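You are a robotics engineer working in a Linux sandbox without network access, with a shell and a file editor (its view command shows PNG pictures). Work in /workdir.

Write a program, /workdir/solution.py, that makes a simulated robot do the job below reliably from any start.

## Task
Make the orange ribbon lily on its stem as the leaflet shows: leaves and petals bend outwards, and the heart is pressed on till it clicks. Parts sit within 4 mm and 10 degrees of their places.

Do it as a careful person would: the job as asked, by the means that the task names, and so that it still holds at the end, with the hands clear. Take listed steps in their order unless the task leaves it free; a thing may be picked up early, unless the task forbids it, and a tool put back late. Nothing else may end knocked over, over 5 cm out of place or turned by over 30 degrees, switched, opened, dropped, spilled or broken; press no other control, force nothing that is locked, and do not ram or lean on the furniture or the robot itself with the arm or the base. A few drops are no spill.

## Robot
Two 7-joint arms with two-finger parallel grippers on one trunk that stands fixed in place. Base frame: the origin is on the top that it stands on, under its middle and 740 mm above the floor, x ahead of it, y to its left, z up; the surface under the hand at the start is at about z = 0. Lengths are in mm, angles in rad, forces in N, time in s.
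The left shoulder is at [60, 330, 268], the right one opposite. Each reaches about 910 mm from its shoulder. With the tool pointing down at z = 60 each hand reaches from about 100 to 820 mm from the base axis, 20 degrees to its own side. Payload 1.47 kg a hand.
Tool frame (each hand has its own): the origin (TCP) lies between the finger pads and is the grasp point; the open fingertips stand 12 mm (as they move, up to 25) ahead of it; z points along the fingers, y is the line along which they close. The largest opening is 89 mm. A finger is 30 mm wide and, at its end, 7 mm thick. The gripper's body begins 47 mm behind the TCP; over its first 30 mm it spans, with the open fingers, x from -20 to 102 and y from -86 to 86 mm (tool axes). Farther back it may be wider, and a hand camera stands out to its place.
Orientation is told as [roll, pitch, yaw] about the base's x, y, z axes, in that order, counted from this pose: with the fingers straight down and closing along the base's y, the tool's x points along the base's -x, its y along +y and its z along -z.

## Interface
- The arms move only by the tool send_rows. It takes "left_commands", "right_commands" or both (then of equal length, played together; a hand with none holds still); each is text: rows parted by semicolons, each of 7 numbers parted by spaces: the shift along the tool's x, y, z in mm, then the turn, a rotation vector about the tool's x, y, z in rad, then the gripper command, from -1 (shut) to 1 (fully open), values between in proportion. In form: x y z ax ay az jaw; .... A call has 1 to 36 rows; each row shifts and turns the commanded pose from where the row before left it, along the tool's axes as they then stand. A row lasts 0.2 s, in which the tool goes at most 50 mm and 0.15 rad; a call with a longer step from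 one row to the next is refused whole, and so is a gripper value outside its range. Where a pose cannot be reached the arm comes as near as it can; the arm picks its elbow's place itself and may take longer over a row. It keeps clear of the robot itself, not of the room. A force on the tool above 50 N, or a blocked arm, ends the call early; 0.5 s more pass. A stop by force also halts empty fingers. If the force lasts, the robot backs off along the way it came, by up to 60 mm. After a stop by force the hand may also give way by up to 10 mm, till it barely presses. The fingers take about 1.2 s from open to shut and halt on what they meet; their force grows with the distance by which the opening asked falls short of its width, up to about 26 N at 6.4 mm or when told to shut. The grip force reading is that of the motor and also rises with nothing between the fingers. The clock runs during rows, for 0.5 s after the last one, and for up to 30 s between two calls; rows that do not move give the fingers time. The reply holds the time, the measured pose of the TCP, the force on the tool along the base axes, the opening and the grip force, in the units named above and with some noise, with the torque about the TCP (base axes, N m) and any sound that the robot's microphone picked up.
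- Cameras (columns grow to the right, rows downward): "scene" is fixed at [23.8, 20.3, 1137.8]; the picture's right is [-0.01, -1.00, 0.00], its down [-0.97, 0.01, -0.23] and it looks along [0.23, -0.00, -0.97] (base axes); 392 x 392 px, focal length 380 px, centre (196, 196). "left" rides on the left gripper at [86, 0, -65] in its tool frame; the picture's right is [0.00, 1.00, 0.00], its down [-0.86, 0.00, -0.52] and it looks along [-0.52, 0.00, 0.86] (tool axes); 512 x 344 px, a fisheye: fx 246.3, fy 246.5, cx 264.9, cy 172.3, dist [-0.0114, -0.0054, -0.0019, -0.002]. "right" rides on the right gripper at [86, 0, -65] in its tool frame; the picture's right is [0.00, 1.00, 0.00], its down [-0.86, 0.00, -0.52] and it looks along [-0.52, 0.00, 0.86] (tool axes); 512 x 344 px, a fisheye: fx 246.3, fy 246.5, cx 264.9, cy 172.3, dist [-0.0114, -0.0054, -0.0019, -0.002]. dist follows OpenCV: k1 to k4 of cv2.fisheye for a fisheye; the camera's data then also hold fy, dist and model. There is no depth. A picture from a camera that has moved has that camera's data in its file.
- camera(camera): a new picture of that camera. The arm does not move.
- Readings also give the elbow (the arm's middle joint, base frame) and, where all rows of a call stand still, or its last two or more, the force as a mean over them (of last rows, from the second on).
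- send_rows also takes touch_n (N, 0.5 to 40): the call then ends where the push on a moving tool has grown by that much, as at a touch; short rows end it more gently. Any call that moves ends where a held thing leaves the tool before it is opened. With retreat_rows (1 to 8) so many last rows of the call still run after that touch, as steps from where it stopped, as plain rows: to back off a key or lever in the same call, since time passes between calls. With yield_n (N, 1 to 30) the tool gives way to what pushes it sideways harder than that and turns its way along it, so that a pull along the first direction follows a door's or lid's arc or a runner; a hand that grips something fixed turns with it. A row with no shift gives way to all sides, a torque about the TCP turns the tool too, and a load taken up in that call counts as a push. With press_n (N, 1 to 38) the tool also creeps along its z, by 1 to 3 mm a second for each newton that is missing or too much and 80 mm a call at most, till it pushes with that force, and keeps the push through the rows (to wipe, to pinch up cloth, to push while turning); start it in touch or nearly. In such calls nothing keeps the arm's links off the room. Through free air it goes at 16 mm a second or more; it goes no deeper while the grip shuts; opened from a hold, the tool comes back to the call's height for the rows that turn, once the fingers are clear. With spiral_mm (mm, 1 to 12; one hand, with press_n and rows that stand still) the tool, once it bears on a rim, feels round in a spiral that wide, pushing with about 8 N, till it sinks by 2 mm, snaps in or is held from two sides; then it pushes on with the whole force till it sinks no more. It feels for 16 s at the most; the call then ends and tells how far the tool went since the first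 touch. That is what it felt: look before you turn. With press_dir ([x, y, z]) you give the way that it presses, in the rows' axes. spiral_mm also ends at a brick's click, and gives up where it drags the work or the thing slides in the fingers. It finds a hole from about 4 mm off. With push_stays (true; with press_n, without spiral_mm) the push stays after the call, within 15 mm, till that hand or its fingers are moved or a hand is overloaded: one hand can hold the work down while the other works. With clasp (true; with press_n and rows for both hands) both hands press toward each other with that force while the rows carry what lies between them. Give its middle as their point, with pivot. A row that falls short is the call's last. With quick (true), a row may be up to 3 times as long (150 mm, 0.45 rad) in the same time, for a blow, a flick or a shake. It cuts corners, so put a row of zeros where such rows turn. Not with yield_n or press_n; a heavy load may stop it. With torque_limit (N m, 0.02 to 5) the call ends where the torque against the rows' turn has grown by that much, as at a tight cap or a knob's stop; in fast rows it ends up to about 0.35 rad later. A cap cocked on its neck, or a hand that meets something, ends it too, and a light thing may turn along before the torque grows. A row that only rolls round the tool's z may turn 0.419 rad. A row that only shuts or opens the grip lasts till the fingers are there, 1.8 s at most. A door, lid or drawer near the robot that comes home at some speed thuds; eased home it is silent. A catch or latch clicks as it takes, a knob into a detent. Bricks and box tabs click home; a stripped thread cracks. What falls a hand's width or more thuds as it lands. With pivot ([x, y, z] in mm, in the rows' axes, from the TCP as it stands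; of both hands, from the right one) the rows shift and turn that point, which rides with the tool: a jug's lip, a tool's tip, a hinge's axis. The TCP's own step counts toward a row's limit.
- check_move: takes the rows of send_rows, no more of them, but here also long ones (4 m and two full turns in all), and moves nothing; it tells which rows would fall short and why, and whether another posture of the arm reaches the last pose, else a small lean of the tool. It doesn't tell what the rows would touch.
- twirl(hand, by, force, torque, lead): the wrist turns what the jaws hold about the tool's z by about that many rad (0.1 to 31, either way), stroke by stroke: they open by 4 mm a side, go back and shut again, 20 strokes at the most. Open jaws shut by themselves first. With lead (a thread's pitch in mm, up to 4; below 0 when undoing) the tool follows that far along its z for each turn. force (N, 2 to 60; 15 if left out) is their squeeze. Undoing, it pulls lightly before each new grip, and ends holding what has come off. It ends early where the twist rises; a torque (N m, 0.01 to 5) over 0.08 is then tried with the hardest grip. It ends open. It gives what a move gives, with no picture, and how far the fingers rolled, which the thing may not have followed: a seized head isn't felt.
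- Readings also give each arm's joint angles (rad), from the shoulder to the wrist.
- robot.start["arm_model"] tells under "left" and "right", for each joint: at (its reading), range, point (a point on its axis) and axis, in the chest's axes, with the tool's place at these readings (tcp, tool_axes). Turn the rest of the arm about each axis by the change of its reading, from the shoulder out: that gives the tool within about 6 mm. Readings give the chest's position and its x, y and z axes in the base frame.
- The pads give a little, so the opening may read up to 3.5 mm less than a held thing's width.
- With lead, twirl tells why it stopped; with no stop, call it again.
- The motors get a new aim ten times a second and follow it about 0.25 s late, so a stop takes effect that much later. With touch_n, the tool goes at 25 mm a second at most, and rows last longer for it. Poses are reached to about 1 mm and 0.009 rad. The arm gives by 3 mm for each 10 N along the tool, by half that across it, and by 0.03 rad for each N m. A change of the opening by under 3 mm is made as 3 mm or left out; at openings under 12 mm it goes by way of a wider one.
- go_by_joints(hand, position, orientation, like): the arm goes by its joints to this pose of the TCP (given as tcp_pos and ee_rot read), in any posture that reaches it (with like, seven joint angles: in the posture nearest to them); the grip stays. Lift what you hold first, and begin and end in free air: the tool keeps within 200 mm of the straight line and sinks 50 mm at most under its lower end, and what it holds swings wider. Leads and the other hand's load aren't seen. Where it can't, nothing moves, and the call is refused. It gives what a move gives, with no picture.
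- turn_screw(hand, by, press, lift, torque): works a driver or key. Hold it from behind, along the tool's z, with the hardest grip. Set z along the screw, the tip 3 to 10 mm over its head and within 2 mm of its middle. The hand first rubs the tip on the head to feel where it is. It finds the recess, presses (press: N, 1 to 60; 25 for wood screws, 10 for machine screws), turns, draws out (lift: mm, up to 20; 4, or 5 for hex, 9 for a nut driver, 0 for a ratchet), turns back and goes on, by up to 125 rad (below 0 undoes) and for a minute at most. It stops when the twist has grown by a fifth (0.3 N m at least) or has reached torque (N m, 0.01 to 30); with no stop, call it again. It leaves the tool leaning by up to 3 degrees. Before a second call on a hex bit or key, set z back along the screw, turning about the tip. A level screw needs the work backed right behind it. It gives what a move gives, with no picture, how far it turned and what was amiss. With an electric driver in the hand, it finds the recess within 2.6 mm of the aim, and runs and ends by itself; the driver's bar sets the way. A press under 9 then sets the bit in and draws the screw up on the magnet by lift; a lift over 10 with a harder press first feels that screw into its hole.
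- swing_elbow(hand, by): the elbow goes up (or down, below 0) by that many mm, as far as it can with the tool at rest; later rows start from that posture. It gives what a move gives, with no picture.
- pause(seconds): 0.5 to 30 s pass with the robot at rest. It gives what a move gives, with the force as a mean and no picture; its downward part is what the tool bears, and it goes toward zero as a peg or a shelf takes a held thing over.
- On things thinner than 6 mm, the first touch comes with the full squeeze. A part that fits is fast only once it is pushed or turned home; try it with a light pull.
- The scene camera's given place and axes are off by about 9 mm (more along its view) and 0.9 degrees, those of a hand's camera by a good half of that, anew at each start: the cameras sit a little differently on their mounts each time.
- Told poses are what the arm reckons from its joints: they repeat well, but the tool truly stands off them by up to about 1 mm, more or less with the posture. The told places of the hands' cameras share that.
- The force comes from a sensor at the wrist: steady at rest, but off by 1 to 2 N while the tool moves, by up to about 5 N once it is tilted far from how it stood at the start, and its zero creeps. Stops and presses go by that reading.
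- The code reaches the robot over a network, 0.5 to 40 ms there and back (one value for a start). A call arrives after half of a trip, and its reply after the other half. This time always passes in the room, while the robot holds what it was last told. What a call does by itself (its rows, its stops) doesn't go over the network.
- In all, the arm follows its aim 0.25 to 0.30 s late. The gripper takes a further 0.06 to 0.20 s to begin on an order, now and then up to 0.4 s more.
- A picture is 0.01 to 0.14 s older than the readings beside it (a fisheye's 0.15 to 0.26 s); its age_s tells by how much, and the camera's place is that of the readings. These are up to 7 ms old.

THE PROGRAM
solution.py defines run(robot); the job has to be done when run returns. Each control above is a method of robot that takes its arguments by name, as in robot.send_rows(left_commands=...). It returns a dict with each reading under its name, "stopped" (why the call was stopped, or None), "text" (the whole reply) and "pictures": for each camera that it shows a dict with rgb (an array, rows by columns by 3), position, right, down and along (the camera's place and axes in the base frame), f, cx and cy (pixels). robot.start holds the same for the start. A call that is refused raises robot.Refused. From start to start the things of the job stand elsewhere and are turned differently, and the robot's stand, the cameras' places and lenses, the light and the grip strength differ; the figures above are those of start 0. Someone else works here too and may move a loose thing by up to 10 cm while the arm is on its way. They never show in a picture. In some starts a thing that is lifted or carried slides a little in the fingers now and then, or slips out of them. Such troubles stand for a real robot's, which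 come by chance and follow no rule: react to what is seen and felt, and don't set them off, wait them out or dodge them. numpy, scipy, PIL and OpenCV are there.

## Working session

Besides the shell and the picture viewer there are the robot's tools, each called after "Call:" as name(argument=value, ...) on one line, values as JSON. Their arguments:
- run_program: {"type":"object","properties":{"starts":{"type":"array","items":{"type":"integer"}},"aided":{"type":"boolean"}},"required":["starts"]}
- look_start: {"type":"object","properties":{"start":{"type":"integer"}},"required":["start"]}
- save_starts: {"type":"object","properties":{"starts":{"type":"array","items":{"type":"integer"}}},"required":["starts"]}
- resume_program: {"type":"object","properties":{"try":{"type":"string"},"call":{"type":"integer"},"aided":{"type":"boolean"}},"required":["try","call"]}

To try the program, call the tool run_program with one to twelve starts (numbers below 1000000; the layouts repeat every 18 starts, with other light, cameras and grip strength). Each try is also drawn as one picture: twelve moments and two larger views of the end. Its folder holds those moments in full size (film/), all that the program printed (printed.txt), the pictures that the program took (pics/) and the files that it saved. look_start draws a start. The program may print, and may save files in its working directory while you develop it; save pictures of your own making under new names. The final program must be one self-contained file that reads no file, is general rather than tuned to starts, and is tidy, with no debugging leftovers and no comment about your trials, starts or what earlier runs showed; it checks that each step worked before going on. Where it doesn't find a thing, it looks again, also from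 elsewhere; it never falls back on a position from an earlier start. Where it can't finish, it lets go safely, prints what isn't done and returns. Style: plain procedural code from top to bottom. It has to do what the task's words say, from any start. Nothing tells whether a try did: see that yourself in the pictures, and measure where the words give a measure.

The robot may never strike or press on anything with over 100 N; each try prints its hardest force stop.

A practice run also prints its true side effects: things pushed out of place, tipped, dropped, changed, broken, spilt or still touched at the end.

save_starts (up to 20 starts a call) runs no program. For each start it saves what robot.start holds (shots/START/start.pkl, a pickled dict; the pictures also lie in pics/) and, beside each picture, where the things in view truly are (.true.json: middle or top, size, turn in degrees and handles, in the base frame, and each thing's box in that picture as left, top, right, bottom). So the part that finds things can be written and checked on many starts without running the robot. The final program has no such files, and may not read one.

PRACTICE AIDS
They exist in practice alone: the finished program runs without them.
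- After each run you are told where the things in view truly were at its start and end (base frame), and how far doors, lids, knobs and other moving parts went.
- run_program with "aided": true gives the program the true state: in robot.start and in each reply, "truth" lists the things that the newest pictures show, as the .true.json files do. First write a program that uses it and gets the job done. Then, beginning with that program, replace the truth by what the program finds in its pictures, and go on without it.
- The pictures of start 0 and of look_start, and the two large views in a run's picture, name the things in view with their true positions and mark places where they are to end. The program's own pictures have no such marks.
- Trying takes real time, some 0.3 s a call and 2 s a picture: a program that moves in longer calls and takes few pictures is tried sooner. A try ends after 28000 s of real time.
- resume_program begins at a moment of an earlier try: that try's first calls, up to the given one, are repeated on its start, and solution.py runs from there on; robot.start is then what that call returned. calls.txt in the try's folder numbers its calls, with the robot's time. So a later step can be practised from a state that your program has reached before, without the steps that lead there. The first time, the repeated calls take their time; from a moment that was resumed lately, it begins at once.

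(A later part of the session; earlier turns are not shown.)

View /workdir/v/a.png

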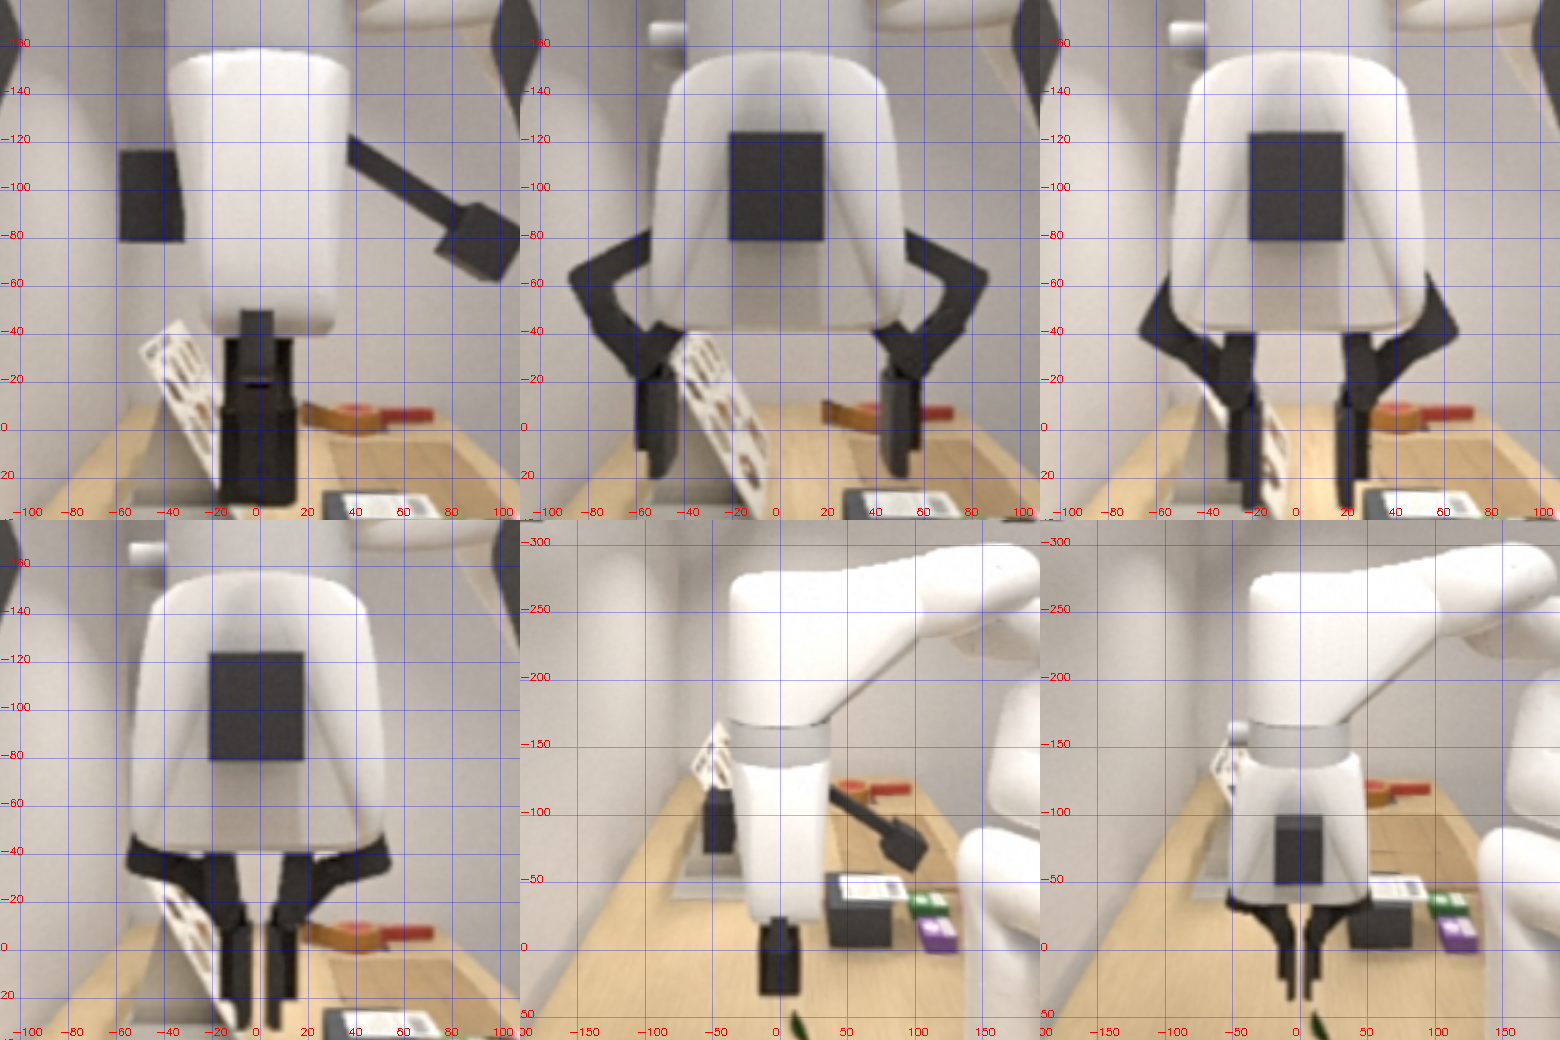

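Call:
run_program(starts=[1,2,3,4,5,6,7,8,9])

```text
start 1: the program ran to its end; ended at 148 s after 109 calls; force stops 0; side effects: none; picture: runs/008_start1/film.png
truly, at the start (base frame, mm): flower pot middle [319.0, -30.0, 86.0], turned 66.0 degrees; long satin leaf middle [294.0, -159.0, 2.0], turned 37.0 degrees; long satin leaf middle [427.0, -271.0, 41.0], turned 0.0 degrees; short satin leaf middle [417.0, -329.0, 25.0], turned 0.0 degrees; short satin leaf middle [382.0, -530.0, 3.0], turned 85.0 degrees; large petal ring middle [348.0, 138.0, 21.0], turned -47.0 degrees; wide satin petal middle [169.0, 42.0, 1.0], turned -64.0 degrees; wide satin petal middle [347.0, 240.0, 30.0], turned 0.0 degrees; wide satin petal middle [562.0, 270.0, 1.0], turned 78.0 degrees; wide satin petal middle [293.0, 419.0, 1.0], turned 104.0 degrees; wide satin petal middle [111.0, 138.0, 1.0], turned 170.0 degrees; wide satin petal middle [419.0, 132.0, 8.0], turned 135.0 degrees; small petal ring middle [257.0, 332.0, 21.0], turned -180.0 degrees; upright satin petal middle [200.0, -342.0, 9.0], turned -121.0 degrees; upright satin petal middle [323.0, -271.0, 38.0], turned 0.0 degrees; upright satin petal middle [323.0, -329.0, 38.0], turned 0.0 degrees
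truly, at the end (base frame, mm): flower pot middle [319.0, -30.0, 86.0], turned 66.0 degrees; long satin leaf middle [294.0, -159.0, 2.0], turned 37.0 degrees; long satin leaf middle [427.0, -271.0, 41.0], turned 0.0 degrees; short satin leaf middle [417.0, -329.0, 25.0], turned 0.0 degrees; short satin leaf middle [382.0, -530.0, 3.0], turned 85.0 degrees; large petal ring middle [348.0, 138.0, 21.0], turned -47.0 degrees; wide satin petal middle [169.0, 42.0, 1.0], turned -64.0 degrees; wide satin petal middle [347.0, 240.0, 30.0], turned 0.0 degrees; wide satin petal middle [562.0, 270.0, 1.0], turned 78.0 degrees; wide satin petal middle [293.0, 419.0, 1.0], turned 104.0 degrees; wide satin petal middle [111.0, 138.0, 1.0], turned 170.0 degrees; wide satin petal middle [419.0, 132.0, 8.0], turned 135.0 degrees; small petal ring middle [257.0, 332.0, 21.0], turned -180.0 degrees; upright satin petal middle [200.0, -342.0, 9.0], turned -121.0 degrees; upright satin petal middle [323.0, -271.0, 38.0], turned 0.0 degrees; upright satin petal middle [323.0, -329.0, 38.0], turned 0.0 degrees
park True 73.5
park True 147.9

start 2: the program ran to its end; ended at 149 s after 108 calls; force stops 0; side effects: none; picture: runs/008_start2/film.png
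truly, at the start (base frame, mm): flower pot middle [341.0, 96.0, 86.0], turned -89.0 degrees; long satin leaf middle [182.0, -164.0, 2.0], turned -29.0 degrees; long satin leaf middle [400.0, -102.0, 41.0], turned 3.0 degrees; short satin leaf middle [392.0, -161.0, 25.0], turned 3.0 degrees; short satin leaf middle [388.0, -335.0, 3.0], turned 22.0 degrees; large petal ring middle [339.0, 542.0, 7.0], turned 48.0 degrees; wide satin petal middle [465.0, 343.0, 8.0], turned 156.0 degrees; wide satin petal middle [347.0, 390.0, 30.0], turned 0.0 degrees; wide satin petal middle [453.0, 188.0, 1.0], turned -99.0 degrees; wide satin petal middle [118.0, 477.0, 1.0], turned -148.0 degrees; wide satin petal middle [226.0, 217.0, 1.0], turned 141.0 degrees; wide satin petal middle [596.0, 353.0, 1.0], turned -18.0 degrees; small petal ring middle [232.0, 382.0, 21.0], turned -84.0 degrees; upright satin petal middle [464.0, -173.0, 9.0], turned 165.0 degrees; upright satin petal middle [295.0, -108.0, 38.0], turned 3.0 degrees; upright satin petal middle [298.0, -166.0, 38.0], turned 3.0 degrees
truly, at the end (base frame, mm): flower pot middle [341.0, 96.0, 86.0], turned -89.0 degrees; long satin leaf middle [400.0, -102.0, 41.0], turned 3.0 degrees; short satin leaf middle [392.0, -161.0, 25.0], turned 3.0 degrees; short satin leaf middle [388.0, -335.0, 3.0], turned 22.0 degrees; large petal ring middle [339.0, 542.0, 7.0], turned 48.0 degrees; wide satin petal middle [465.0, 343.0, 8.0], turned 156.0 degrees; wide satin petal middle [347.0, 390.0, 30.0], turned 0.0 degrees; wide satin petal middle [453.0, 188.0, 1.0], turned -99.0 degrees; wide satin petal middle [118.0, 477.0, 1.0], turned -148.0 degrees; wide satin petal middle [226.0, 217.0, 1.0], turned 141.0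 degrees; wide satin petal middle [596.0, 353.0, 1.0], turned -18.0 degrees; small petal ring middle [232.0, 382.0, 21.0], turned -84.0 degrees; upright satin petal middle [464.0, -173.0, 9.0], turned 165.0 degrees; upright satin petal middle [295.0, -108.0, 38.0], turned 3.0 degrees; upright satin petal middle [298.0, -166.0, 38.0], turned 3.0 degrees; upright satin petal middle [462.0, -54.0, 10.0], turned 174.0 degrees
park True 78.3
park True 148.7

start 3: the program ran to its end; ended at 152 s after 108 calls; force stops 0; side effects: none; picture: runs/008_start3/film.png
truly, at the start (base frame, mm): flower pot middle [376.0, 28.0, 86.0], turned -93.0 degrees; long satin leaf middle [280.0, -390.0, 2.0], turned 19.0 degrees; long satin leaf middle [427.0, -171.0, 41.0], turned 0.0 degrees; short satin leaf middle [417.0, -229.0, 25.0], turned 0.0 degrees; short satin leaf middle [487.0, -16.0, 3.0], turned 97.0 degrees; large petal ring middle [424.0, 488.0, 14.0], turned 133.0 degrees; wide satin petal middle [262.0, 464.0, 8.0], turned -88.0 degrees; wide satin petal middle [307.0, 367.0, 29.0], turned -8.0 degrees; wide satin petal middle [278.0, 175.0, 1.0], turned 8.0 degrees; wide satin petal middle [462.0, 380.0, 8.0], turned 162.0 degrees; wide satin petal middle [408.0, 266.0, 9.0], turned 170.0 degrees; wide satin petal middle [232.0, 5.0, 1.0], turned 152.0 degrees; small petal ring middle [285.0, 271.0, 21.0], turned 166.0 degrees; upright satin petal middle [191.0, -268.0, 8.0], turned -22.0 degrees; upright satin petal middle [323.0, -171.0, 38.0], turned 0.0 degrees; upright satin petal middle [323.0, -229.0, 38.0], turned 0.0 degrees
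truly, at the end (base frame, mm): flower pot middle [376.0, 28.0, 86.0], turned -93.0 degrees; long satin leaf middle [280.0, -390.0, 2.0], turned 19.0 degrees; long satin leaf middle [427.0, -171.0, 41.0], turned 0.0 degrees; short satin leaf middle [417.0, -229.0, 25.0], turned 0.0 degrees; short satin leaf middle [487.0, -16.0, 3.0], turned 97.0 degrees; large petal ring middle [424.0, 488.0, 14.0], turned 133.0 degrees; wide satin petal middle [262.0, 464.0, 8.0], turned -88.0 degrees; wide satin petal middle [307.0, 367.0, 29.0], turned -8.0 degrees; wide satin petal middle [278.0, 175.0, 1.0], turned 8.0 degrees; wide satin petal middle [462.0, 380.0, 8.0], turned 162.0 degrees; wide satin petal middle [408.0, 266.0, 9.0], turned 170.0 degrees; wide satin petal middle [232.0, 5.0, 1.0], turned 152.0 degrees; small petal ring middle [285.0, 271.0, 21.0], turned 166.0 degrees; upright satin petal middle [191.0, -268.0, 8.0], turned -22.0 degrees; upright satin petal middle [323.0, -171.0, 38.0], turned 0.0 degrees; upright satin petal middle [323.0, -229.0, 38.0], turned 0.0 degrees
park True 75.3
park True 151.8

start 4: the program ran to its end; ended at 147 s after 108 calls; force stops 0; side effects: none; picture: runs/008_start4/film.png
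truly, at the start (base frame, mm): flower pot middle [335.0, 201.0, 86.0], turned 160.0 degrees; long satin leaf middle [154.0, -222.0, 2.0], turned -140.0 degrees; long satin leaf middle [427.0, -21.0, 41.0], turned 0.0 degrees; short satin leaf middle [417.0, -79.0, 25.0], turned 0.0 degrees; short satin leaf middle [505.0, -74.0, 3.0], turned -44.0 degrees; large petal ring middle [343.0, 627.0, 13.0], turned -73.0 degrees; wide satin petal middle [354.0, 713.0, 1.0], turned -170.0 degrees; wide satin petal middle [347.0, 490.0, 29.0], turned 0.0 degrees; wide satin petal middle [106.0, 626.0, 1.0], turned 78.0 degrees; wide satin petal middle [237.0, 408.0, 9.0], turned -25.0 degrees; wide satin petal middle [481.0, 556.0, 8.0], turned -125.0 degrees; wide satin petal middle [439.0, 317.0, 1.0], turned -151.0 degrees; small petal ring middle [215.0, 348.0, 7.0], turned -171.0 degrees; upright satin petal middle [498.0, -41.0, 9.0], turned 178.0 degrees; upright satin petal middle [323.0, -21.0, 38.0], turned 0.0 degrees; upright satin petal middle [323.0, -79.0, 38.0], turned 0.0 degrees
truly, at the end (base frame, mm): flower pot middle [335.0, 201.0, 86.0], turned 160.0 degrees; long satin leaf middle [154.0, -222.0, 2.0], turned -140.0 degrees; long satin leaf middle [427.0, -21.0, 41.0], turned 0.0 degrees; short satin leaf middle [417.0, -79.0, 25.0], turned 0.0 degrees; short satin leaf middle [505.0, -74.0, 3.0], turned -44.0 degrees; large petal ring middle [343.0, 627.0, 13.0], turned -73.0 degrees; wide satin petal middle [354.0, 713.0, 1.0], turned -170.0 degrees; wide satin petal middle [347.0, 490.0, 29.0], turned 0.0 degrees; wide satin petal middle [106.0, 626.0, 1.0], turned 78.0 degrees; wide satin petal middle [237.0, 408.0, 9.0], turned -25.0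 degrees; wide satin petal middle [481.0, 556.0, 8.0], turned -125.0 degrees; wide satin petal middle [439.0, 317.0, 1.0], turned -151.0 degrees; small petal ring middle [215.0, 348.0, 7.0], turned -171.0 degrees; upright satin petal middle [498.0, -41.0, 9.0], turned 178.0 degrees; upright satin petal middle [323.0, -21.0, 38.0], turned 0.0 degrees; upright satin petal middle [323.0, -79.0, 38.0], turned 0.0 degrees
park True 77.0
park True 146.8

start 5: the program ran to its end; ended at 149 s after 108 calls; force stops 0; side effects: none; picture: runs/008_start5/film.png
truly, at the start (base frame, mm): flower pot middle [324.0, 68.0, 86.0], turned 10.0 degrees; long satin leaf middle [512.0, -124.0, 2.0], turned -36.0 degrees; long satin leaf middle [427.0, -121.0, 41.0], turned 0.0 degrees; short satin leaf middle [417.0, -179.0, 25.0], turned 0.0 degrees; short satin leaf middle [499.0, -61.0, 4.0], turned 158.0 degrees; large petal ring middle [203.0, 371.0, 14.0], turned 176.0 degrees; wide satin petal middle [61.0, 431.0, 1.0], turned -23.0 degrees; wide satin petal middle [339.0, 326.0, 30.0], turned -90.0 degrees; wide satin petal middle [618.0, 465.0, 1.0], turned -77.0 degrees; wide satin petal middle [368.0, 557.0, 1.0], turned 165.0 degrees; wide satin petal middle [168.0, 194.0, 1.0], turned -30.0 degrees; wide satin petal middle [398.0, 208.0, 1.0], turned 9.0 degrees; small petal ring middle [423.0, 474.0, 21.0], turned -81.0 degrees; upright satin petal middle [143.0, 12.0, 2.0], turned 15.0 degrees; upright satin petal middle [323.0, -121.0, 38.0], turned 0.0 degrees; upright satin petal middle [323.0, -179.0, 38.0], turned 0.0 degrees
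truly, at the end (base frame, mm): flower pot middle [324.0, 68.0, 86.0], turned 10.0 degrees; long satin leaf middle [512.0, -124.0, 2.0], turned -36.0 degrees; long satin leaf middle [427.0, -121.0, 41.0], turned 0.0 degrees; short satin leaf middle [417.0, -179.0, 25.0], turned 0.0 degrees; short satin leaf middle [499.0, -61.0, 4.0], turned 158.0 degrees; large petal ring middle [203.0, 371.0, 14.0], turned 176.0 degrees; wide satin petal middle [61.0, 431.0, 1.0], turned -23.0 degrees; wide satin petal middle [339.0, 326.0, 30.0], turned -90.0 degrees; wide satin petal middle [618.0, 465.0, 1.0], turned -77.0 degrees; wide satin petal middle [368.0, 557.0, 1.0], turned 165.0 degrees; wide satin petal middle [168.0, 194.0, 1.0], turned -30.0 degrees; wide satin petal middle [398.0, 208.0, 1.0], turned 9.0 degrees; small petal ring middle [423.0, 474.0, 21.0], turned -81.0 degrees; upright satin petal middle [143.0, 12.0, 2.0], turned 15.0 degrees; upright satin petal middle [323.0, -121.0, 38.0], turned 0.0 degrees; upright satin petal middle [323.0, -179.0, 38.0], turned 0.0 degrees
park True 78.5
park True 148.8

start 6: the program ran to its end; ended at 143 s after 109 calls; force stops 0; side effects: none; picture: runs/008_start6/film.png
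truly, at the start (base frame, mm): flower pot middle [335.0, -131.0, 86.0], turned -70.0 degrees; long satin leaf middle [493.0, -388.0, 2.0], turned 138.0 degrees; long satin leaf middle [427.0, -321.0, 41.0], turned 0.0 degrees; short satin leaf middle [417.0, -379.0, 25.0], turned 0.0 degrees; short satin leaf middle [253.0, -495.0, 3.0], turned 39.0 degrees; large petal ring middle [213.0, 182.0, 15.0], turned 137.0 degrees; wide satin petal middle [474.0, 360.0, 1.0], turned 85.0 degrees; wide satin petal middle [347.0, 190.0, 29.0], turned 0.0 degrees; wide satin petal middle [171.0, 273.0, 1.0], turned 16.0 degrees; wide satin petal middle [479.0, 193.0, 8.0], turned 116.0 degrees; wide satin petal middle [302.0, 20.0, 1.0], turned -36.0 degrees; wide satin petal middle [609.0, 200.0, 1.0], turned 3.0 degrees; small petal ring middle [153.0, 26.0, 7.0], turned 79.0 degrees; upright satin petal middle [473.0, -167.0, 2.0], turned 111.0 degrees; upright satin petal middle [323.0, -321.0, 38.0], turned 0.0 degrees; upright satin petal middle [323.0, -379.0, 38.0], turned 0.0 degrees
truly, at the end (base frame, mm): flower pot middle [335.0, -131.0, 86.0], turned -70.0 degrees; long satin leaf middle [493.0, -388.0, 2.0], turned 138.0 degrees; long satin leaf middle [427.0, -321.0, 41.0], turned 0.0 degrees; short satin leaf middle [417.0, -379.0, 25.0], turned 0.0 degrees; short satin leaf middle [253.0, -495.0, 3.0], turned 39.0 degrees; large petal ring middle [213.0, 182.0, 15.0], turned 137.0 degrees; wide satin petal middle [474.0, 360.0, 1.0], turned 85.0 degrees; wide satin petal middle [347.0, 190.0, 29.0], turned 0.0 degrees; wide satin petal middle [171.0, 273.0, 1.0], turned 16.0 degrees; wide satin petal middle [479.0, 193.0, 8.0], turned 116.0 degrees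; wide satin petal middle [302.0, 20.0, 1.0], turned -36.0 degrees; wide satin petal middle [609.0, 200.0, 1.0], turned 3.0 degrees; upright satin petal middle [473.0, -167.0, 2.0], turned 111.0 degrees; upright satin petal middle [323.0, -321.0, 38.0], turned 0.0 degrees; upright satin petal middle [323.0, -379.0, 38.0], turned 0.0 degrees; upright satin petal middle [176.0, -263.0, 2.0], turned -172.0 degrees
park True 71.3
park True 143.1

start 7: the program ran to its end; ended at 155 s after 107 calls; force stops 0; side effects: none; picture: runs/008_start7/film.png
truly, at the start (base frame, mm): flower pot middle [369.0, 116.0, 86.0], turned -91.0 degrees; long satin leaf middle [191.0, -107.0, 2.0], turned 123.0 degrees; long satin leaf middle [421.0, -123.0, 41.0], turned 1.0 degrees; short satin leaf middle [411.0, -181.0, 25.0], turned 1.0 degrees; short satin leaf middle [420.0, -301.0, 1.0], turned -53.0 degrees; large petal ring middle [348.0, 305.0, 21.0], turned -53.0 degrees; wide satin petal middle [462.0, 511.0, 8.0], turned -26.0 degrees; wide satin petal middle [363.0, 398.0, 30.0], turned 1.0 degrees; wide satin petal middle [170.0, 240.0, 1.0], turned 72.0 degrees; wide satin petal middle [382.0, 234.0, 1.0], turned 139.0 degrees; wide satin petal middle [318.0, 514.0, 8.0], turned -149.0 degrees; wide satin petal middle [184.0, 462.0, 1.0], turned 137.0 degrees; small petal ring middle [246.0, 248.0, 7.0], turned -27.0 degrees; upright satin petal middle [158.0, -253.0, 2.0], turned 103.0 degrees; upright satin petal middle [316.0, -124.0, 38.0], turned 1.0 degrees; upright satin petal middle [317.0, -182.0, 38.0], turned 1.0 degrees
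truly, at the end (base frame, mm): flower pot middle [369.0, 116.0, 86.0], turned -91.0 degrees; long satin leaf middle [191.0, -107.0, 2.0], turned 123.0 degrees; long satin leaf middle [421.0, -123.0, 41.0], turned 1.0 degrees; short satin leaf middle [411.0, -181.0, 25.0], turned 1.0 degrees; short satin leaf middle [420.0, -301.0, 1.0], turned -53.0 degrees; large petal ring middle [348.0, 305.0, 21.0], turned -53.0 degrees; wide satin petal middle [462.0, 511.0, 8.0], turned -26.0 degrees; wide satin petal middle [363.0, 398.0, 30.0], turned 1.0 degrees; wide satin petal middle [170.0, 240.0, 1.0], turned 72.0 degrees; wide satin petal middle [382.0, 234.0, 1.0], turned 139.0 degrees; wide satin petal middle [318.0, 514.0, 8.0], turned -149.0 degrees; wide satin petal middle [184.0, 462.0, 1.0], turned 137.0 degrees; small petal ring middle [246.0, 248.0, 7.0], turned -27.0 degrees; upright satin petal middle [158.0, -253.0, 2.0], turned 103.0 degrees; upright satin petal middle [316.0, -124.0, 38.0], turned 1.0 degrees; upright satin petal middle [317.0, -182.0, 38.0], turned 1.0 degrees
park True 79.8
park True 154.9

start 8: the program ran to its end; ended at 149 s after 108 calls; force stops 0; side effects: none; picture: runs/008_start8/film.png
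truly, at the start (base frame, mm): flower pot middle [322.0, 122.0, 86.0], turned 87.0 degrees; long satin leaf middle [250.0, 12.0, 2.0], turned -67.0 degrees; long satin leaf middle [409.0, -154.0, 41.0], turned -1.0 degrees; short satin leaf middle [397.0, -212.0, 25.0], turned -1.0 degrees; short satin leaf middle [426.0, -391.0, 3.0], turned 89.0 degrees; large petal ring middle [472.0, 147.0, 7.0], turned 4.0 degrees; wide satin petal middle [227.0, 495.0, 1.0], turned 111.0 degrees; wide satin petal middle [331.0, 326.0, 30.0], turned -2.0 degrees; wide satin petal middle [193.0, 348.0, 1.0], turned 102.0 degrees; wide satin petal middle [505.0, 447.0, 3.0], turned 81.0 degrees; wide satin petal middle [391.0, -1.0, 1.0], turned -116.0 degrees; wide satin petal middle [321.0, 553.0, 1.0], turned 67.0 degrees; small petal ring middle [222.0, 195.0, 14.0], turned -3.0 degrees; upright satin petal middle [498.0, -40.0, 2.0], turned 41.0 degrees; upright satin petal middle [304.0, -152.0, 38.0], turned -1.0 degrees; upright satin petal middle [303.0, -210.0, 38.0], turned -1.0 degrees
truly, at the end (base frame, mm): flower pot middle [322.0, 122.0, 86.0], turned 87.0 degrees; long satin leaf middle [250.0, 12.0, 2.0], turned -67.0 degrees; long satin leaf middle [409.0, -154.0, 41.0], turned -1.0 degrees; short satin leaf middle [397.0, -212.0, 25.0], turned -1.0 degrees; short satin leaf middle [426.0, -391.0, 3.0], turned 89.0 degrees; large petal ring middle [472.0, 147.0, 7.0], turned 4.0 degrees; wide satin petal middle [227.0, 495.0, 1.0], turned 111.0 degrees; wide satin petal middle [331.0, 326.0, 30.0], turned -2.0 degrees; wide satin petal middle [193.0, 348.0, 1.0], turned 102.0 degrees; wide satin petal middle [505.0, 447.0, 3.0], turned 81.0 degrees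; wide satin petal middle [391.0, -1.0, 1.0], turned -116.0 degrees; wide satin petal middle [321.0, 553.0, 1.0], turned 67.0 degrees; small petal ring middle [222.0, 195.0, 14.0], turned -3.0 degrees; upright satin petal middle [498.0, -40.0, 2.0], turned 41.0 degrees; upright satin petal middle [304.0, -152.0, 38.0], turned -1.0 degrees; upright satin petal middle [303.0, -210.0, 38.0], turned -1.0 degrees
park True 78.9
park True 149.5

start 9: the program ran to its end; ended at 151 s after 108 calls; force stops 0; side effects: none; picture: runs/008_start9/film.png
truly, at the start (base frame, mm): flower pot middle [350.0, 77.0, 86.0], turned 32.0 degrees; long satin leaf middle [509.0, -203.0, 2.0], turned 111.0 degrees; long satin leaf middle [427.0, -121.0, 41.0], turned 0.0 degrees; short satin leaf middle [417.0, -179.0, 25.0], turned 0.0 degrees; short satin leaf middle [177.0, -173.0, 3.0], turned -3.0 degrees; large petal ring middle [467.0, 527.0, 13.0], turned -59.0 degrees; wide satin petal middle [389.0, 560.0, 1.0], turned -12.0 degrees; wide satin petal middle [347.0, 390.0, 29.0], turned 0.0 degrees; wide satin petal middle [469.0, 247.0, 1.0], turned 40.0 degrees; wide satin petal middle [183.0, 541.0, 1.0], turned 146.0 degrees; wide satin petal middle [497.0, 439.0, 3.0], turned 119.0 degrees; wide satin petal middle [432.0, 315.0, 29.0], turned 0.0 degrees; small petal ring middle [195.0, 307.0, 7.0], turned -96.0 degrees; upright satin petal middle [354.0, 203.0, 2.0], turned 137.0 degrees; upright satin petal middle [323.0, -121.0, 38.0], turned 0.0 degrees; upright satin petal middle [323.0, -179.0, 38.0], turned 0.0 degrees
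truly, at the end (base frame, mm): flower pot middle [350.0, 77.0, 86.0], turned 32.0 degrees; long satin leaf middle [509.0, -203.0, 2.0], turned 111.0 degrees; long satin leaf middle [427.0, -121.0, 41.0], turned 0.0 degrees; short satin leaf middle [417.0, -179.0, 25.0], turned 0.0 degrees; short satin leaf middle [177.0, -173.0, 3.0], turned -3.0 degrees; large petal ring middle [467.0, 527.0, 13.0], turned -59.0 degrees; wide satin petal middle [389.0, 560.0, 1.0], turned -12.0 degrees; wide satin petal middle [347.0, 390.0, 29.0], turned 0.0 degrees; wide satin petal middle [469.0, 247.0, 1.0], turned 40.0 degrees; wide satin petal middle [183.0, 541.0, 1.0], turned 146.0 degrees; wide satin petal middle [497.0, 439.0, 3.0], turned 119.0 degrees; wide satin petal middle [432.0, 315.0, 29.0], turned 0.0 degrees; small petal ring middle [195.0, 307.0, 7.0], turned -96.0 degrees; upright satin petal middle [354.0, 203.0, 2.0], turned 137.0 degrees; upright satin petal middle [323.0, -121.0, 38.0], turned 0.0 degrees; upright satin petal middle [323.0, -179.0, 38.0], turned 0.0 degrees
park True 79.4
park True 150.5
```

Call:
run_program(starts=[10,11,12,13,14,15,16,17])

```text
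start 10: the program ran to its end; ended at 148 s after 109 calls; force stops 0; side effects: none; picture: runs/009_start10/film.png
truly, at the start (base frame, mm): flower pot middle [360.0, 23.0, 86.0], turned -176.0 degrees; long satin leaf middle [226.0, -181.0, 13.0], turned -43.0 degrees; long satin leaf middle [427.0, -221.0, 41.0], turned 0.0 degrees; short satin leaf middle [417.0, -279.0, 25.0], turned 0.0 degrees; short satin leaf middle [384.0, -77.0, 3.0], turned -7.0 degrees; large petal ring middle [392.0, 458.0, 7.0], turned -3.0 degrees; wide satin petal middle [119.0, 192.0, 1.0], turned 50.0 degrees; wide satin petal middle [329.0, 242.0, 30.0], turned -135.0 degrees; wide satin petal middle [109.0, -101.0, 1.0], turned -114.0 degrees; wide satin petal middle [240.0, 144.0, 1.0], turned 143.0 degrees; wide satin petal middle [585.0, 354.0, 1.0], turned -105.0 degrees; wide satin petal middle [163.0, 458.0, 1.0], turned -172.0 degrees; small petal ring middle [474.0, 354.0, 21.0], turned -137.0 degrees; upright satin petal middle [262.0, -438.0, 2.0], turned -169.0 degrees; upright satin petal middle [323.0, -221.0, 38.0], turned 0.0 degrees; upright satin petal middle [323.0, -279.0, 38.0], turned 0.0 degrees
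truly, at the end (base frame, mm): flower pot middle [360.0, 23.0, 86.0], turned -176.0 degrees; long satin leaf middle [226.0, -181.0, 13.0], turned -43.0 degrees; long satin leaf middle [427.0, -221.0, 41.0], turned 0.0 degrees; short satin leaf middle [417.0, -279.0, 25.0], turned 0.0 degrees; short satin leaf middle [384.0, -77.0, 3.0], turned -7.0 degrees; large petal ring middle [392.0, 458.0, 7.0], turned -3.0 degrees; wide satin petal middle [119.0, 192.0, 1.0], turned 50.0 degrees; wide satin petal middle [329.0, 242.0, 30.0], turned -135.0 degrees; wide satin petal middle [240.0, 144.0, 1.0], turned 143.0 degrees; wide satin petal middle [585.0, 354.0, 1.0], turned -105.0 degrees; wide satin petal middle [163.0, 458.0, 1.0], turned -172.0 degrees; small petal ring middle [474.0, 354.0, 21.0], turned -137.0 degrees; upright satin petal middle [262.0, -438.0, 2.0], turned -169.0 degrees; upright satin petal middle [323.0, -221.0, 38.0], turned 0.0 degrees; upright satin petal middle [323.0, -279.0, 38.0], turned 0.0 degrees; upright satin petal middle [408.0, -385.0, 14.0], turned -29.0 degrees
park True 73.9
park True 148.4

start 11: the program ran to its end; ended at 157 s after 108 calls; force stops 0; side effects: none; picture: runs/009_start11/film.png
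truly, at the start (base frame, mm): flower pot middle [316.0, 151.0, 86.0], turned 170.0 degrees; long satin leaf middle [439.0, 6.0, 2.0], turned -152.0 degrees; long satin leaf middle [417.0, -133.0, 41.0], turned 1.0 degrees; short satin leaf middle [407.0, -192.0, 25.0], turned 1.0 degrees; short satin leaf middle [510.0, -275.0, 3.0], turned 70.0 degrees; large petal ring middle [219.0, 410.0, 18.0], turned -160.0 degrees; wide satin petal middle [271.0, 528.0, 8.0], turned -65.0 degrees; wide satin petal middle [347.0, 410.0, 29.0], turned 0.0 degrees; wide satin petal middle [442.0, 250.0, 1.0], turned 161.0 degrees; wide satin petal middle [472.0, 405.0, 8.0], turned -164.0 degrees; wide satin petal middle [625.0, 477.0, 1.0], turned 110.0 degrees; wide satin petal middle [433.0, 335.0, 29.0], turned 0.0 degrees; small petal ring middle [188.0, 275.0, 7.0], turned -97.0 degrees; upright satin petal middle [149.0, 52.0, 2.0], turned 1.0 degrees; upright satin petal middle [312.0, -135.0, 38.0], turned 1.0 degrees; upright satin petal middle [313.0, -193.0, 38.0], turned 1.0 degrees
truly, at the end (base frame, mm): flower pot middle [316.0, 151.0, 86.0], turned 170.0 degrees; long satin leaf middle [439.0, 6.0, 2.0], turned -152.0 degrees; long satin leaf middle [417.0, -133.0, 41.0], turned 1.0 degrees; short satin leaf middle [407.0, -192.0, 25.0], turned 1.0 degrees; short satin leaf middle [510.0, -275.0, 3.0], turned 70.0 degrees; large petal ring middle [219.0, 410.0, 18.0], turned -160.0 degrees; wide satin petal middle [271.0, 528.0, 8.0], turned -65.0 degrees; wide satin petal middle [347.0, 410.0, 29.0], turned 0.0 degrees; wide satin petal middle [442.0, 250.0, 1.0], turned 161.0 degrees; wide satin petal middle [472.0, 405.0, 8.0], turned -164.0 degrees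; wide satin petal middle [625.0, 477.0, 1.0], turned 110.0 degrees; wide satin petal middle [433.0, 335.0, 29.0], turned 0.0 degrees; small petal ring middle [188.0, 275.0, 7.0], turned -97.0 degrees; upright satin petal middle [149.0, 52.0, 2.0], turned 1.0 degrees; upright satin petal middle [312.0, -135.0, 38.0], turned 1.0 degrees; upright satin petal middle [313.0, -193.0, 38.0], turned 1.0 degrees
park True 80.8
park True 157.4

start 12: the program ran to its end; ended at 153 s after 108 calls; force stops 0; side effects: none; picture: runs/009_start12/film.png
truly, at the start (base frame, mm): flower pot middle [317.0, 91.0, 86.0], turned -32.0 degrees; long satin leaf middle [393.0, -303.0, 2.0], turned 59.0 degrees; long satin leaf middle [425.0, -139.0, 41.0], turned 0.0 degrees; short satin leaf middle [415.0, -197.0, 25.0], turned 0.0 degrees; short satin leaf middle [506.0, -228.0, 3.0], turned -46.0 degrees; large petal ring middle [239.0, 325.0, 21.0], turned 161.0 degrees; wide satin petal middle [158.0, 491.0, 1.0], turned -1.0 degrees; wide satin petal middle [347.0, 390.0, 30.0], turned 0.0 degrees; wide satin petal middle [452.0, 221.0, 1.0], turned 4.0 degrees; wide satin petal middle [324.0, 217.0, 1.0], turned -134.0 degrees; wide satin petal middle [181.0, 260.0, 1.0], turned -176.0 degrees; wide satin petal middle [462.0, 546.0, 1.0], turned -155.0 degrees; small petal ring middle [159.0, 203.0, 7.0], turned 78.0 degrees; upright satin petal middle [441.0, 1.0, 2.0], turned 4.0 degrees; upright satin petal middle [320.0, -139.0, 38.0], turned 0.0 degrees; upright satin petal middle [320.0, -197.0, 38.0], turned 0.0 degrees
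truly, at the end (base frame, mm): flower pot middle [317.0, 91.0, 86.0], turned -32.0 degrees; long satin leaf middle [393.0, -303.0, 2.0], turned 59.0 degrees; long satin leaf middle [425.0, -139.0, 41.0], turned 0.0 degrees; short satin leaf middle [415.0, -197.0, 25.0], turned 0.0 degrees; short satin leaf middle [506.0, -228.0, 3.0], turned -46.0 degrees; large petal ring middle [239.0, 325.0, 21.0], turned 161.0 degrees; wide satin petal middle [158.0, 491.0, 1.0], turned -1.0 degrees; wide satin petal middle [347.0, 390.0, 30.0], turned 0.0 degrees; wide satin petal middle [452.0, 221.0, 1.0], turned 4.0 degrees; wide satin petal middle [324.0, 217.0, 1.0], turned -134.0 degrees; wide satin petal middle [181.0, 260.0, 1.0], turned -176.0 degrees; wide satin petal middle [462.0, 546.0, 1.0], turned -155.0 degrees; small petal ring middle [159.0, 203.0, 7.0], turned 78.0 degrees; upright satin petal middle [441.0, 1.0, 2.0], turned 4.0 degrees; upright satin petal middle [320.0, -139.0, 38.0], turned 0.0 degrees; upright satin petal middle [320.0, -197.0, 38.0], turned 0.0 degrees
park True 76.3
park True 153.0

start 13: the program ran to its end; ended at 148 s after 109 calls; force stops 0; side effects: none; picture: runs/009_start13/film.png
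truly, at the start (base frame, mm): flower pot middle [324.0, -83.0, 86.0], turned -79.0 degrees; long satin leaf middle [77.0, -138.0, 2.0], turned 15.0 degrees; long satin leaf middle [421.0, -329.0, 41.0], turned 1.0 degrees; short satin leaf middle [412.0, -387.0, 25.0], turned 1.0 degrees; short satin leaf middle [512.0, -507.0, 3.0], turned 33.0 degrees; large petal ring middle [337.0, 86.0, 7.0], turned 173.0 degrees; wide satin petal middle [462.0, 320.0, 8.0], turned -156.0 degrees; wide satin petal middle [322.0, 228.0, 30.0], turned -8.0 degrees; wide satin petal middle [572.0, 187.0, 1.0], turned -69.0 degrees; wide satin petal middle [241.0, 49.0, 1.0], turned 39.0 degrees; wide satin petal middle [471.0, -15.0, 1.0], turned -41.0 degrees; wide satin petal middle [313.0, 340.0, 8.0], turned -131.0 degrees; small petal ring middle [237.0, 375.0, 7.0], turned 98.0 degrees; upright satin petal middle [353.0, -516.0, 2.0], turned -22.0 degrees; upright satin petal middle [317.0, -330.0, 38.0], turned 1.0 degrees; upright satin petal middle [317.0, -388.0, 38.0], turned 1.0 degrees
truly, at the end (base frame, mm): flower pot middle [324.0, -83.0, 86.0], turned -79.0 degrees; long satin leaf middle [421.0, -329.0, 41.0], turned 1.0 degrees; short satin leaf middle [412.0, -387.0, 25.0], turned 1.0 degrees; short satin leaf middle [512.0, -507.0, 3.0], turned 33.0 degrees; large petal ring middle [337.0, 86.0, 7.0], turned 173.0 degrees; wide satin petal middle [462.0, 320.0, 8.0], turned -156.0 degrees; wide satin petal middle [322.0, 228.0, 30.0], turned -8.0 degrees; wide satin petal middle [572.0, 187.0, 1.0], turned -69.0 degrees; wide satin petal middle [241.0, 49.0, 1.0], turned 39.0 degrees; wide satin petal middle [471.0, -15.0, 1.0], turned -41.0 degrees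; wide satin petal middle [313.0, 340.0, 8.0], turned -131.0 degrees; small petal ring middle [237.0, 375.0, 7.0], turned 98.0 degrees; upright satin petal middle [353.0, -516.0, 2.0], turned -22.0 degrees; upright satin petal middle [317.0, -330.0, 38.0], turned 1.0 degrees; upright satin petal middle [317.0, -388.0, 38.0], turned 1.0 degrees; upright satin petal middle [488.0, -407.0, 12.0], turned -178.0 degrees
park True 78.1
park True 148.4

start 14: the program ran to its end; ended at 151 s after 109 calls; force stops 0; side effects: none; picture: runs/009_start14/film.png
truly, at the start (base frame, mm): flower pot middle [320.0, 20.0, 86.0], turned -90.0 degrees; long satin leaf middle [197.0, -66.0, 2.0], turned -120.0 degrees; long satin leaf middle [427.0, -221.0, 41.0], turned 0.0 degrees; short satin leaf middle [417.0, -279.0, 25.0], turned 0.0 degrees; short satin leaf middle [360.0, -448.0, 3.0], turned 93.0 degrees; large petal ring middle [448.0, 178.0, 21.0], turned -140.0 degrees; wide satin petal middle [172.0, 200.0, 1.0], turned -15.0 degrees; wide satin petal middle [347.0, 290.0, 30.0], turned 0.0 degrees; wide satin petal middle [362.0, 457.0, 1.0], turned 159.0 degrees; wide satin petal middle [289.0, 147.0, 8.0], turned 70.0 degrees; wide satin petal middle [201.0, 103.0, 1.0], turned -15.0 degrees; wide satin petal middle [201.0, 337.0, 1.0], turned 73.0 degrees; small petal ring middle [251.0, 436.0, 7.0], turned 151.0 degrees; upright satin petal middle [89.0, -202.0, 2.0], turned 48.0 degrees; upright satin petal middle [323.0, -221.0, 38.0], turned 0.0 degrees; upright satin petal middle [323.0, -279.0, 38.0], turned 0.0 degrees
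truly, at the end (base frame, mm): flower pot middle [320.0, 20.0, 86.0], turned -90.0 degrees; long satin leaf middle [197.0, -66.0, 2.0], turned -120.0 degrees; long satin leaf middle [427.0, -221.0, 41.0], turned 0.0 degrees; short satin leaf middle [417.0, -279.0, 25.0], turned 0.0 degrees; short satin leaf middle [360.0, -448.0, 3.0], turned 93.0 degrees; large petal ring middle [448.0, 178.0, 21.0], turned -140.0 degrees; wide satin petal middle [172.0, 200.0, 1.0], turned -15.0 degrees; wide satin petal middle [347.0, 290.0, 30.0], turned 0.0 degrees; wide satin petal middle [362.0, 457.0, 1.0], turned 159.0 degrees; wide satin petal middle [289.0, 147.0, 8.0], turned 70.0 degrees; wide satin petal middle [201.0, 103.0, 1.0], turned -15.0 degrees; wide satin petal middle [201.0, 337.0, 1.0], turned 73.0 degrees; small petal ring middle [251.0, 436.0, 7.0], turned 151.0 degrees; upright satin petal middle [89.0, -202.0, 2.0], turned 48.0 degrees; upright satin petal middle [323.0, -221.0, 38.0], turned 0.0 degrees; upright satin petal middle [323.0, -279.0, 38.0], turned 0.0 degrees
park True 79.9
park True 150.6

start 15: the program ran to its end; ended at 144 s after 108 calls; force stops 0; side effects: none; picture: runs/009_start15/film.png
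truly, at the start (base frame, mm): flower pot middle [320.0, 70.0, 86.0], turned -90.0 degrees; long satin leaf middle [484.0, -78.0, 2.0], turned 149.0 degrees; long satin leaf middle [427.0, -171.0, 41.0], turned 0.0 degrees; short satin leaf middle [417.0, -229.0, 25.0], turned 0.0 degrees; short satin leaf middle [67.0, -55.0, 3.0], turned 177.0 degrees; large petal ring middle [275.0, 279.0, 21.0], turned -49.0 degrees; wide satin petal middle [430.0, 448.0, 8.0], turned -24.0 degrees; wide satin petal middle [347.0, 340.0, 30.0], turned 0.0 degrees; wide satin petal middle [191.0, 169.0, 1.0], turned 115.0 degrees; wide satin petal middle [488.0, 248.0, 8.0], turned 97.0 degrees; wide satin petal middle [80.0, 160.0, 1.0], turned 25.0 degrees; wide satin petal middle [394.0, 182.0, 1.0], turned 31.0 degrees; small petal ring middle [209.0, 471.0, 7.0], turned -39.0 degrees; upright satin petal middle [289.0, 189.0, 2.0], turned 71.0 degrees; upright satin petal middle [323.0, -171.0, 38.0], turned 0.0 degrees; upright satin petal middle [323.0, -229.0, 38.0], turned 0.0 degrees
truly, at the end (base frame, mm): flower pot middle [320.0, 70.0, 86.0], turned -90.0 degrees; long satin leaf middle [484.0, -78.0, 2.0], turned 149.0 degrees; long satin leaf middle [427.0, -171.0, 41.0], turned 0.0 degrees; short satin leaf middle [417.0, -229.0, 25.0], turned 0.0 degrees; large petal ring middle [275.0, 279.0, 21.0], turned -49.0 degrees; wide satin petal middle [430.0, 448.0, 8.0], turned -24.0 degrees; wide satin petal middle [347.0, 340.0, 30.0], turned 0.0 degrees; wide satin petal middle [191.0, 169.0, 1.0], turned 115.0 degrees; wide satin petal middle [488.0, 248.0, 8.0], turned 97.0 degrees; wide satin petal middle [80.0, 160.0, 1.0], turned 25.0 degrees; wide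 satin petal middle [394.0, 182.0, 1.0], turned 31.0 degrees; small petal ring middle [209.0, 471.0, 7.0], turned -39.0 degrees; upright satin petal middle [289.0, 189.0, 2.0], turned 71.0 degrees; upright satin petal middle [323.0, -171.0, 38.0], turned 0.0 degrees; upright satin petal middle [323.0, -229.0, 38.0], turned 0.0 degrees; upright satin petal middle [335.0, -377.0, 2.0], turned -27.0 degrees
park True 74.1
park True 144.3

start 16: the program ran to its end; ended at 154 s after 107 calls; force stops 0; side effects: none; picture: runs/009_start16/film.png
truly, at the start (base frame, mm): flower pot middle [330.0, 62.0, 86.0], turned -86.0 degrees; long satin leaf middle [147.0, -195.0, 2.0], turned -75.0 degrees; long satin leaf middle [377.0, -171.0, 41.0], turned 0.0 degrees; short satin leaf middle [367.0, -229.0, 25.0], turned 0.0 degrees; short satin leaf middle [288.0, -408.0, 3.0], turned 157.0 degrees; large petal ring middle [165.0, 471.0, 14.0], turned 100.0 degrees; wide satin petal middle [531.0, 393.0, 1.0], turned 67.0 degrees; wide satin petal middle [297.0, 340.0, 29.0], turned 0.0 degrees; wide satin petal middle [107.0, 196.0, 1.0], turned 68.0 degrees; wide satin petal middle [363.0, 527.0, 1.0], turned -135.0 degrees; wide satin petal middle [454.0, 462.0, 1.0], turned -53.0 degrees; wide satin petal middle [335.0, 179.0, 1.0], turned -166.0 degrees; small petal ring middle [384.0, 390.0, 21.0], turned 178.0 degrees; upright satin petal middle [92.0, -62.0, 2.0], turned 156.0 degrees; upright satin petal middle [273.0, -171.0, 38.0], turned 0.0 degrees; upright satin petal middle [273.0, -229.0, 38.0], turned 0.0 degrees
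truly, at the end (base frame, mm): flower pot middle [330.0, 62.0, 86.0], turned -86.0 degrees; long satin leaf middle [377.0, -171.0, 41.0], turned 0.0 degrees; short satin leaf middle [367.0, -229.0, 25.0], turned 0.0 degrees; short satin leaf middle [288.0, -408.0, 3.0], turned 157.0 degrees; large petal ring middle [165.0, 471.0, 14.0], turned 100.0 degrees; wide satin petal middle [531.0, 393.0, 1.0], turned 67.0 degrees; wide satin petal middle [297.0, 340.0, 29.0], turned 0.0 degrees; wide satin petal middle [107.0, 196.0, 1.0], turned 68.0 degrees; wide satin petal middle [363.0, 527.0, 1.0], turned -135.0 degrees; wide satin petal middle [454.0, 462.0, 1.0], turned -53.0 degrees; wide satin petal middle [335.0, 179.0, 1.0], turned -166.0 degrees; small petal ring middle [384.0, 390.0, 21.0], turned 178.0 degrees; upright satin petal middle [92.0, -62.0, 2.0], turned 156.0 degrees; upright satin petal middle [273.0, -171.0, 38.0], turned 0.0 degrees; upright satin petal middle [273.0, -229.0, 38.0], turned 0.0 degrees; upright satin petal middle [194.0, 4.0, 2.0], turned -26.0 degrees
park True 79.1
park True 154.1

start 17: the program ran to its end; ended at 153 s after 109 calls; force stops 0; side effects: none; picture: runs/009_start17/film.png
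truly, at the start (base frame, mm): flower pot middle [345.0, 52.0, 86.0], turned 97.0 degrees; long satin leaf middle [451.0, -119.0, 2.0], turned -122.0 degrees; long satin leaf middle [427.0, -221.0, 41.0], turned 0.0 degrees; short satin leaf middle [417.0, -279.0, 25.0], turned 0.0 degrees; short satin leaf middle [366.0, -405.0, 3.0], turned 97.0 degrees; large petal ring middle [465.0, 428.0, 13.0], turned 100.0 degrees; wide satin petal middle [56.0, 87.0, 1.0], turned -166.0 degrees; wide satin petal middle [347.0, 290.0, 29.0], turned 0.0 degrees; wide satin petal middle [254.0, 463.0, 1.0], turned -121.0 degrees; wide satin petal middle [219.0, 83.0, 1.0], turned -80.0 degrees; wide satin petal middle [333.0, 159.0, 1.0], turned 176.0 degrees; wide satin petal middle [250.0, 208.0, 8.0], turned -3.0 degrees; small petal ring middle [520.0, 268.0, 7.0], turned 67.0 degrees; upright satin petal middle [181.0, -54.0, 2.0], turned -121.0 degrees; upright satin petal middle [323.0, -221.0, 38.0], turned 0.0 degrees; upright satin petal middle [323.0, -279.0, 38.0], turned 0.0 degrees
truly, at the end (base frame, mm): flower pot middle [345.0, 52.0, 86.0], turned 97.0 degrees; long satin leaf middle [451.0, -119.0, 2.0], turned -122.0 degrees; long satin leaf middle [427.0, -221.0, 41.0], turned 0.0 degrees; short satin leaf middle [417.0, -279.0, 25.0], turned 0.0 degrees; short satin leaf middle [366.0, -405.0, 3.0], turned 97.0 degrees; large petal ring middle [465.0, 428.0, 13.0], turned 100.0 degrees; wide satin petal middle [56.0, 87.0, 1.0], turned -166.0 degrees; wide satin petal middle [347.0, 290.0, 29.0], turned 0.0 degrees; wide satin petal middle [254.0, 463.0, 1.0], turned -121.0 degrees; wide satin petal middle [219.0, 83.0, 1.0], turned -80.0 degrees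; wide satin petal middle [333.0, 159.0, 1.0], turned 176.0 degrees; wide satin petal middle [250.0, 208.0, 8.0], turned -3.0 degrees; small petal ring middle [520.0, 268.0, 7.0], turned 67.0 degrees; upright satin petal middle [323.0, -221.0, 38.0], turned 0.0 degrees; upright satin petal middle [323.0, -279.0, 38.0], turned 0.0 degrees; upright satin petal middle [332.0, -399.0, 2.0], turned 72.0 degrees
park True 81.1
park True 153.0
```

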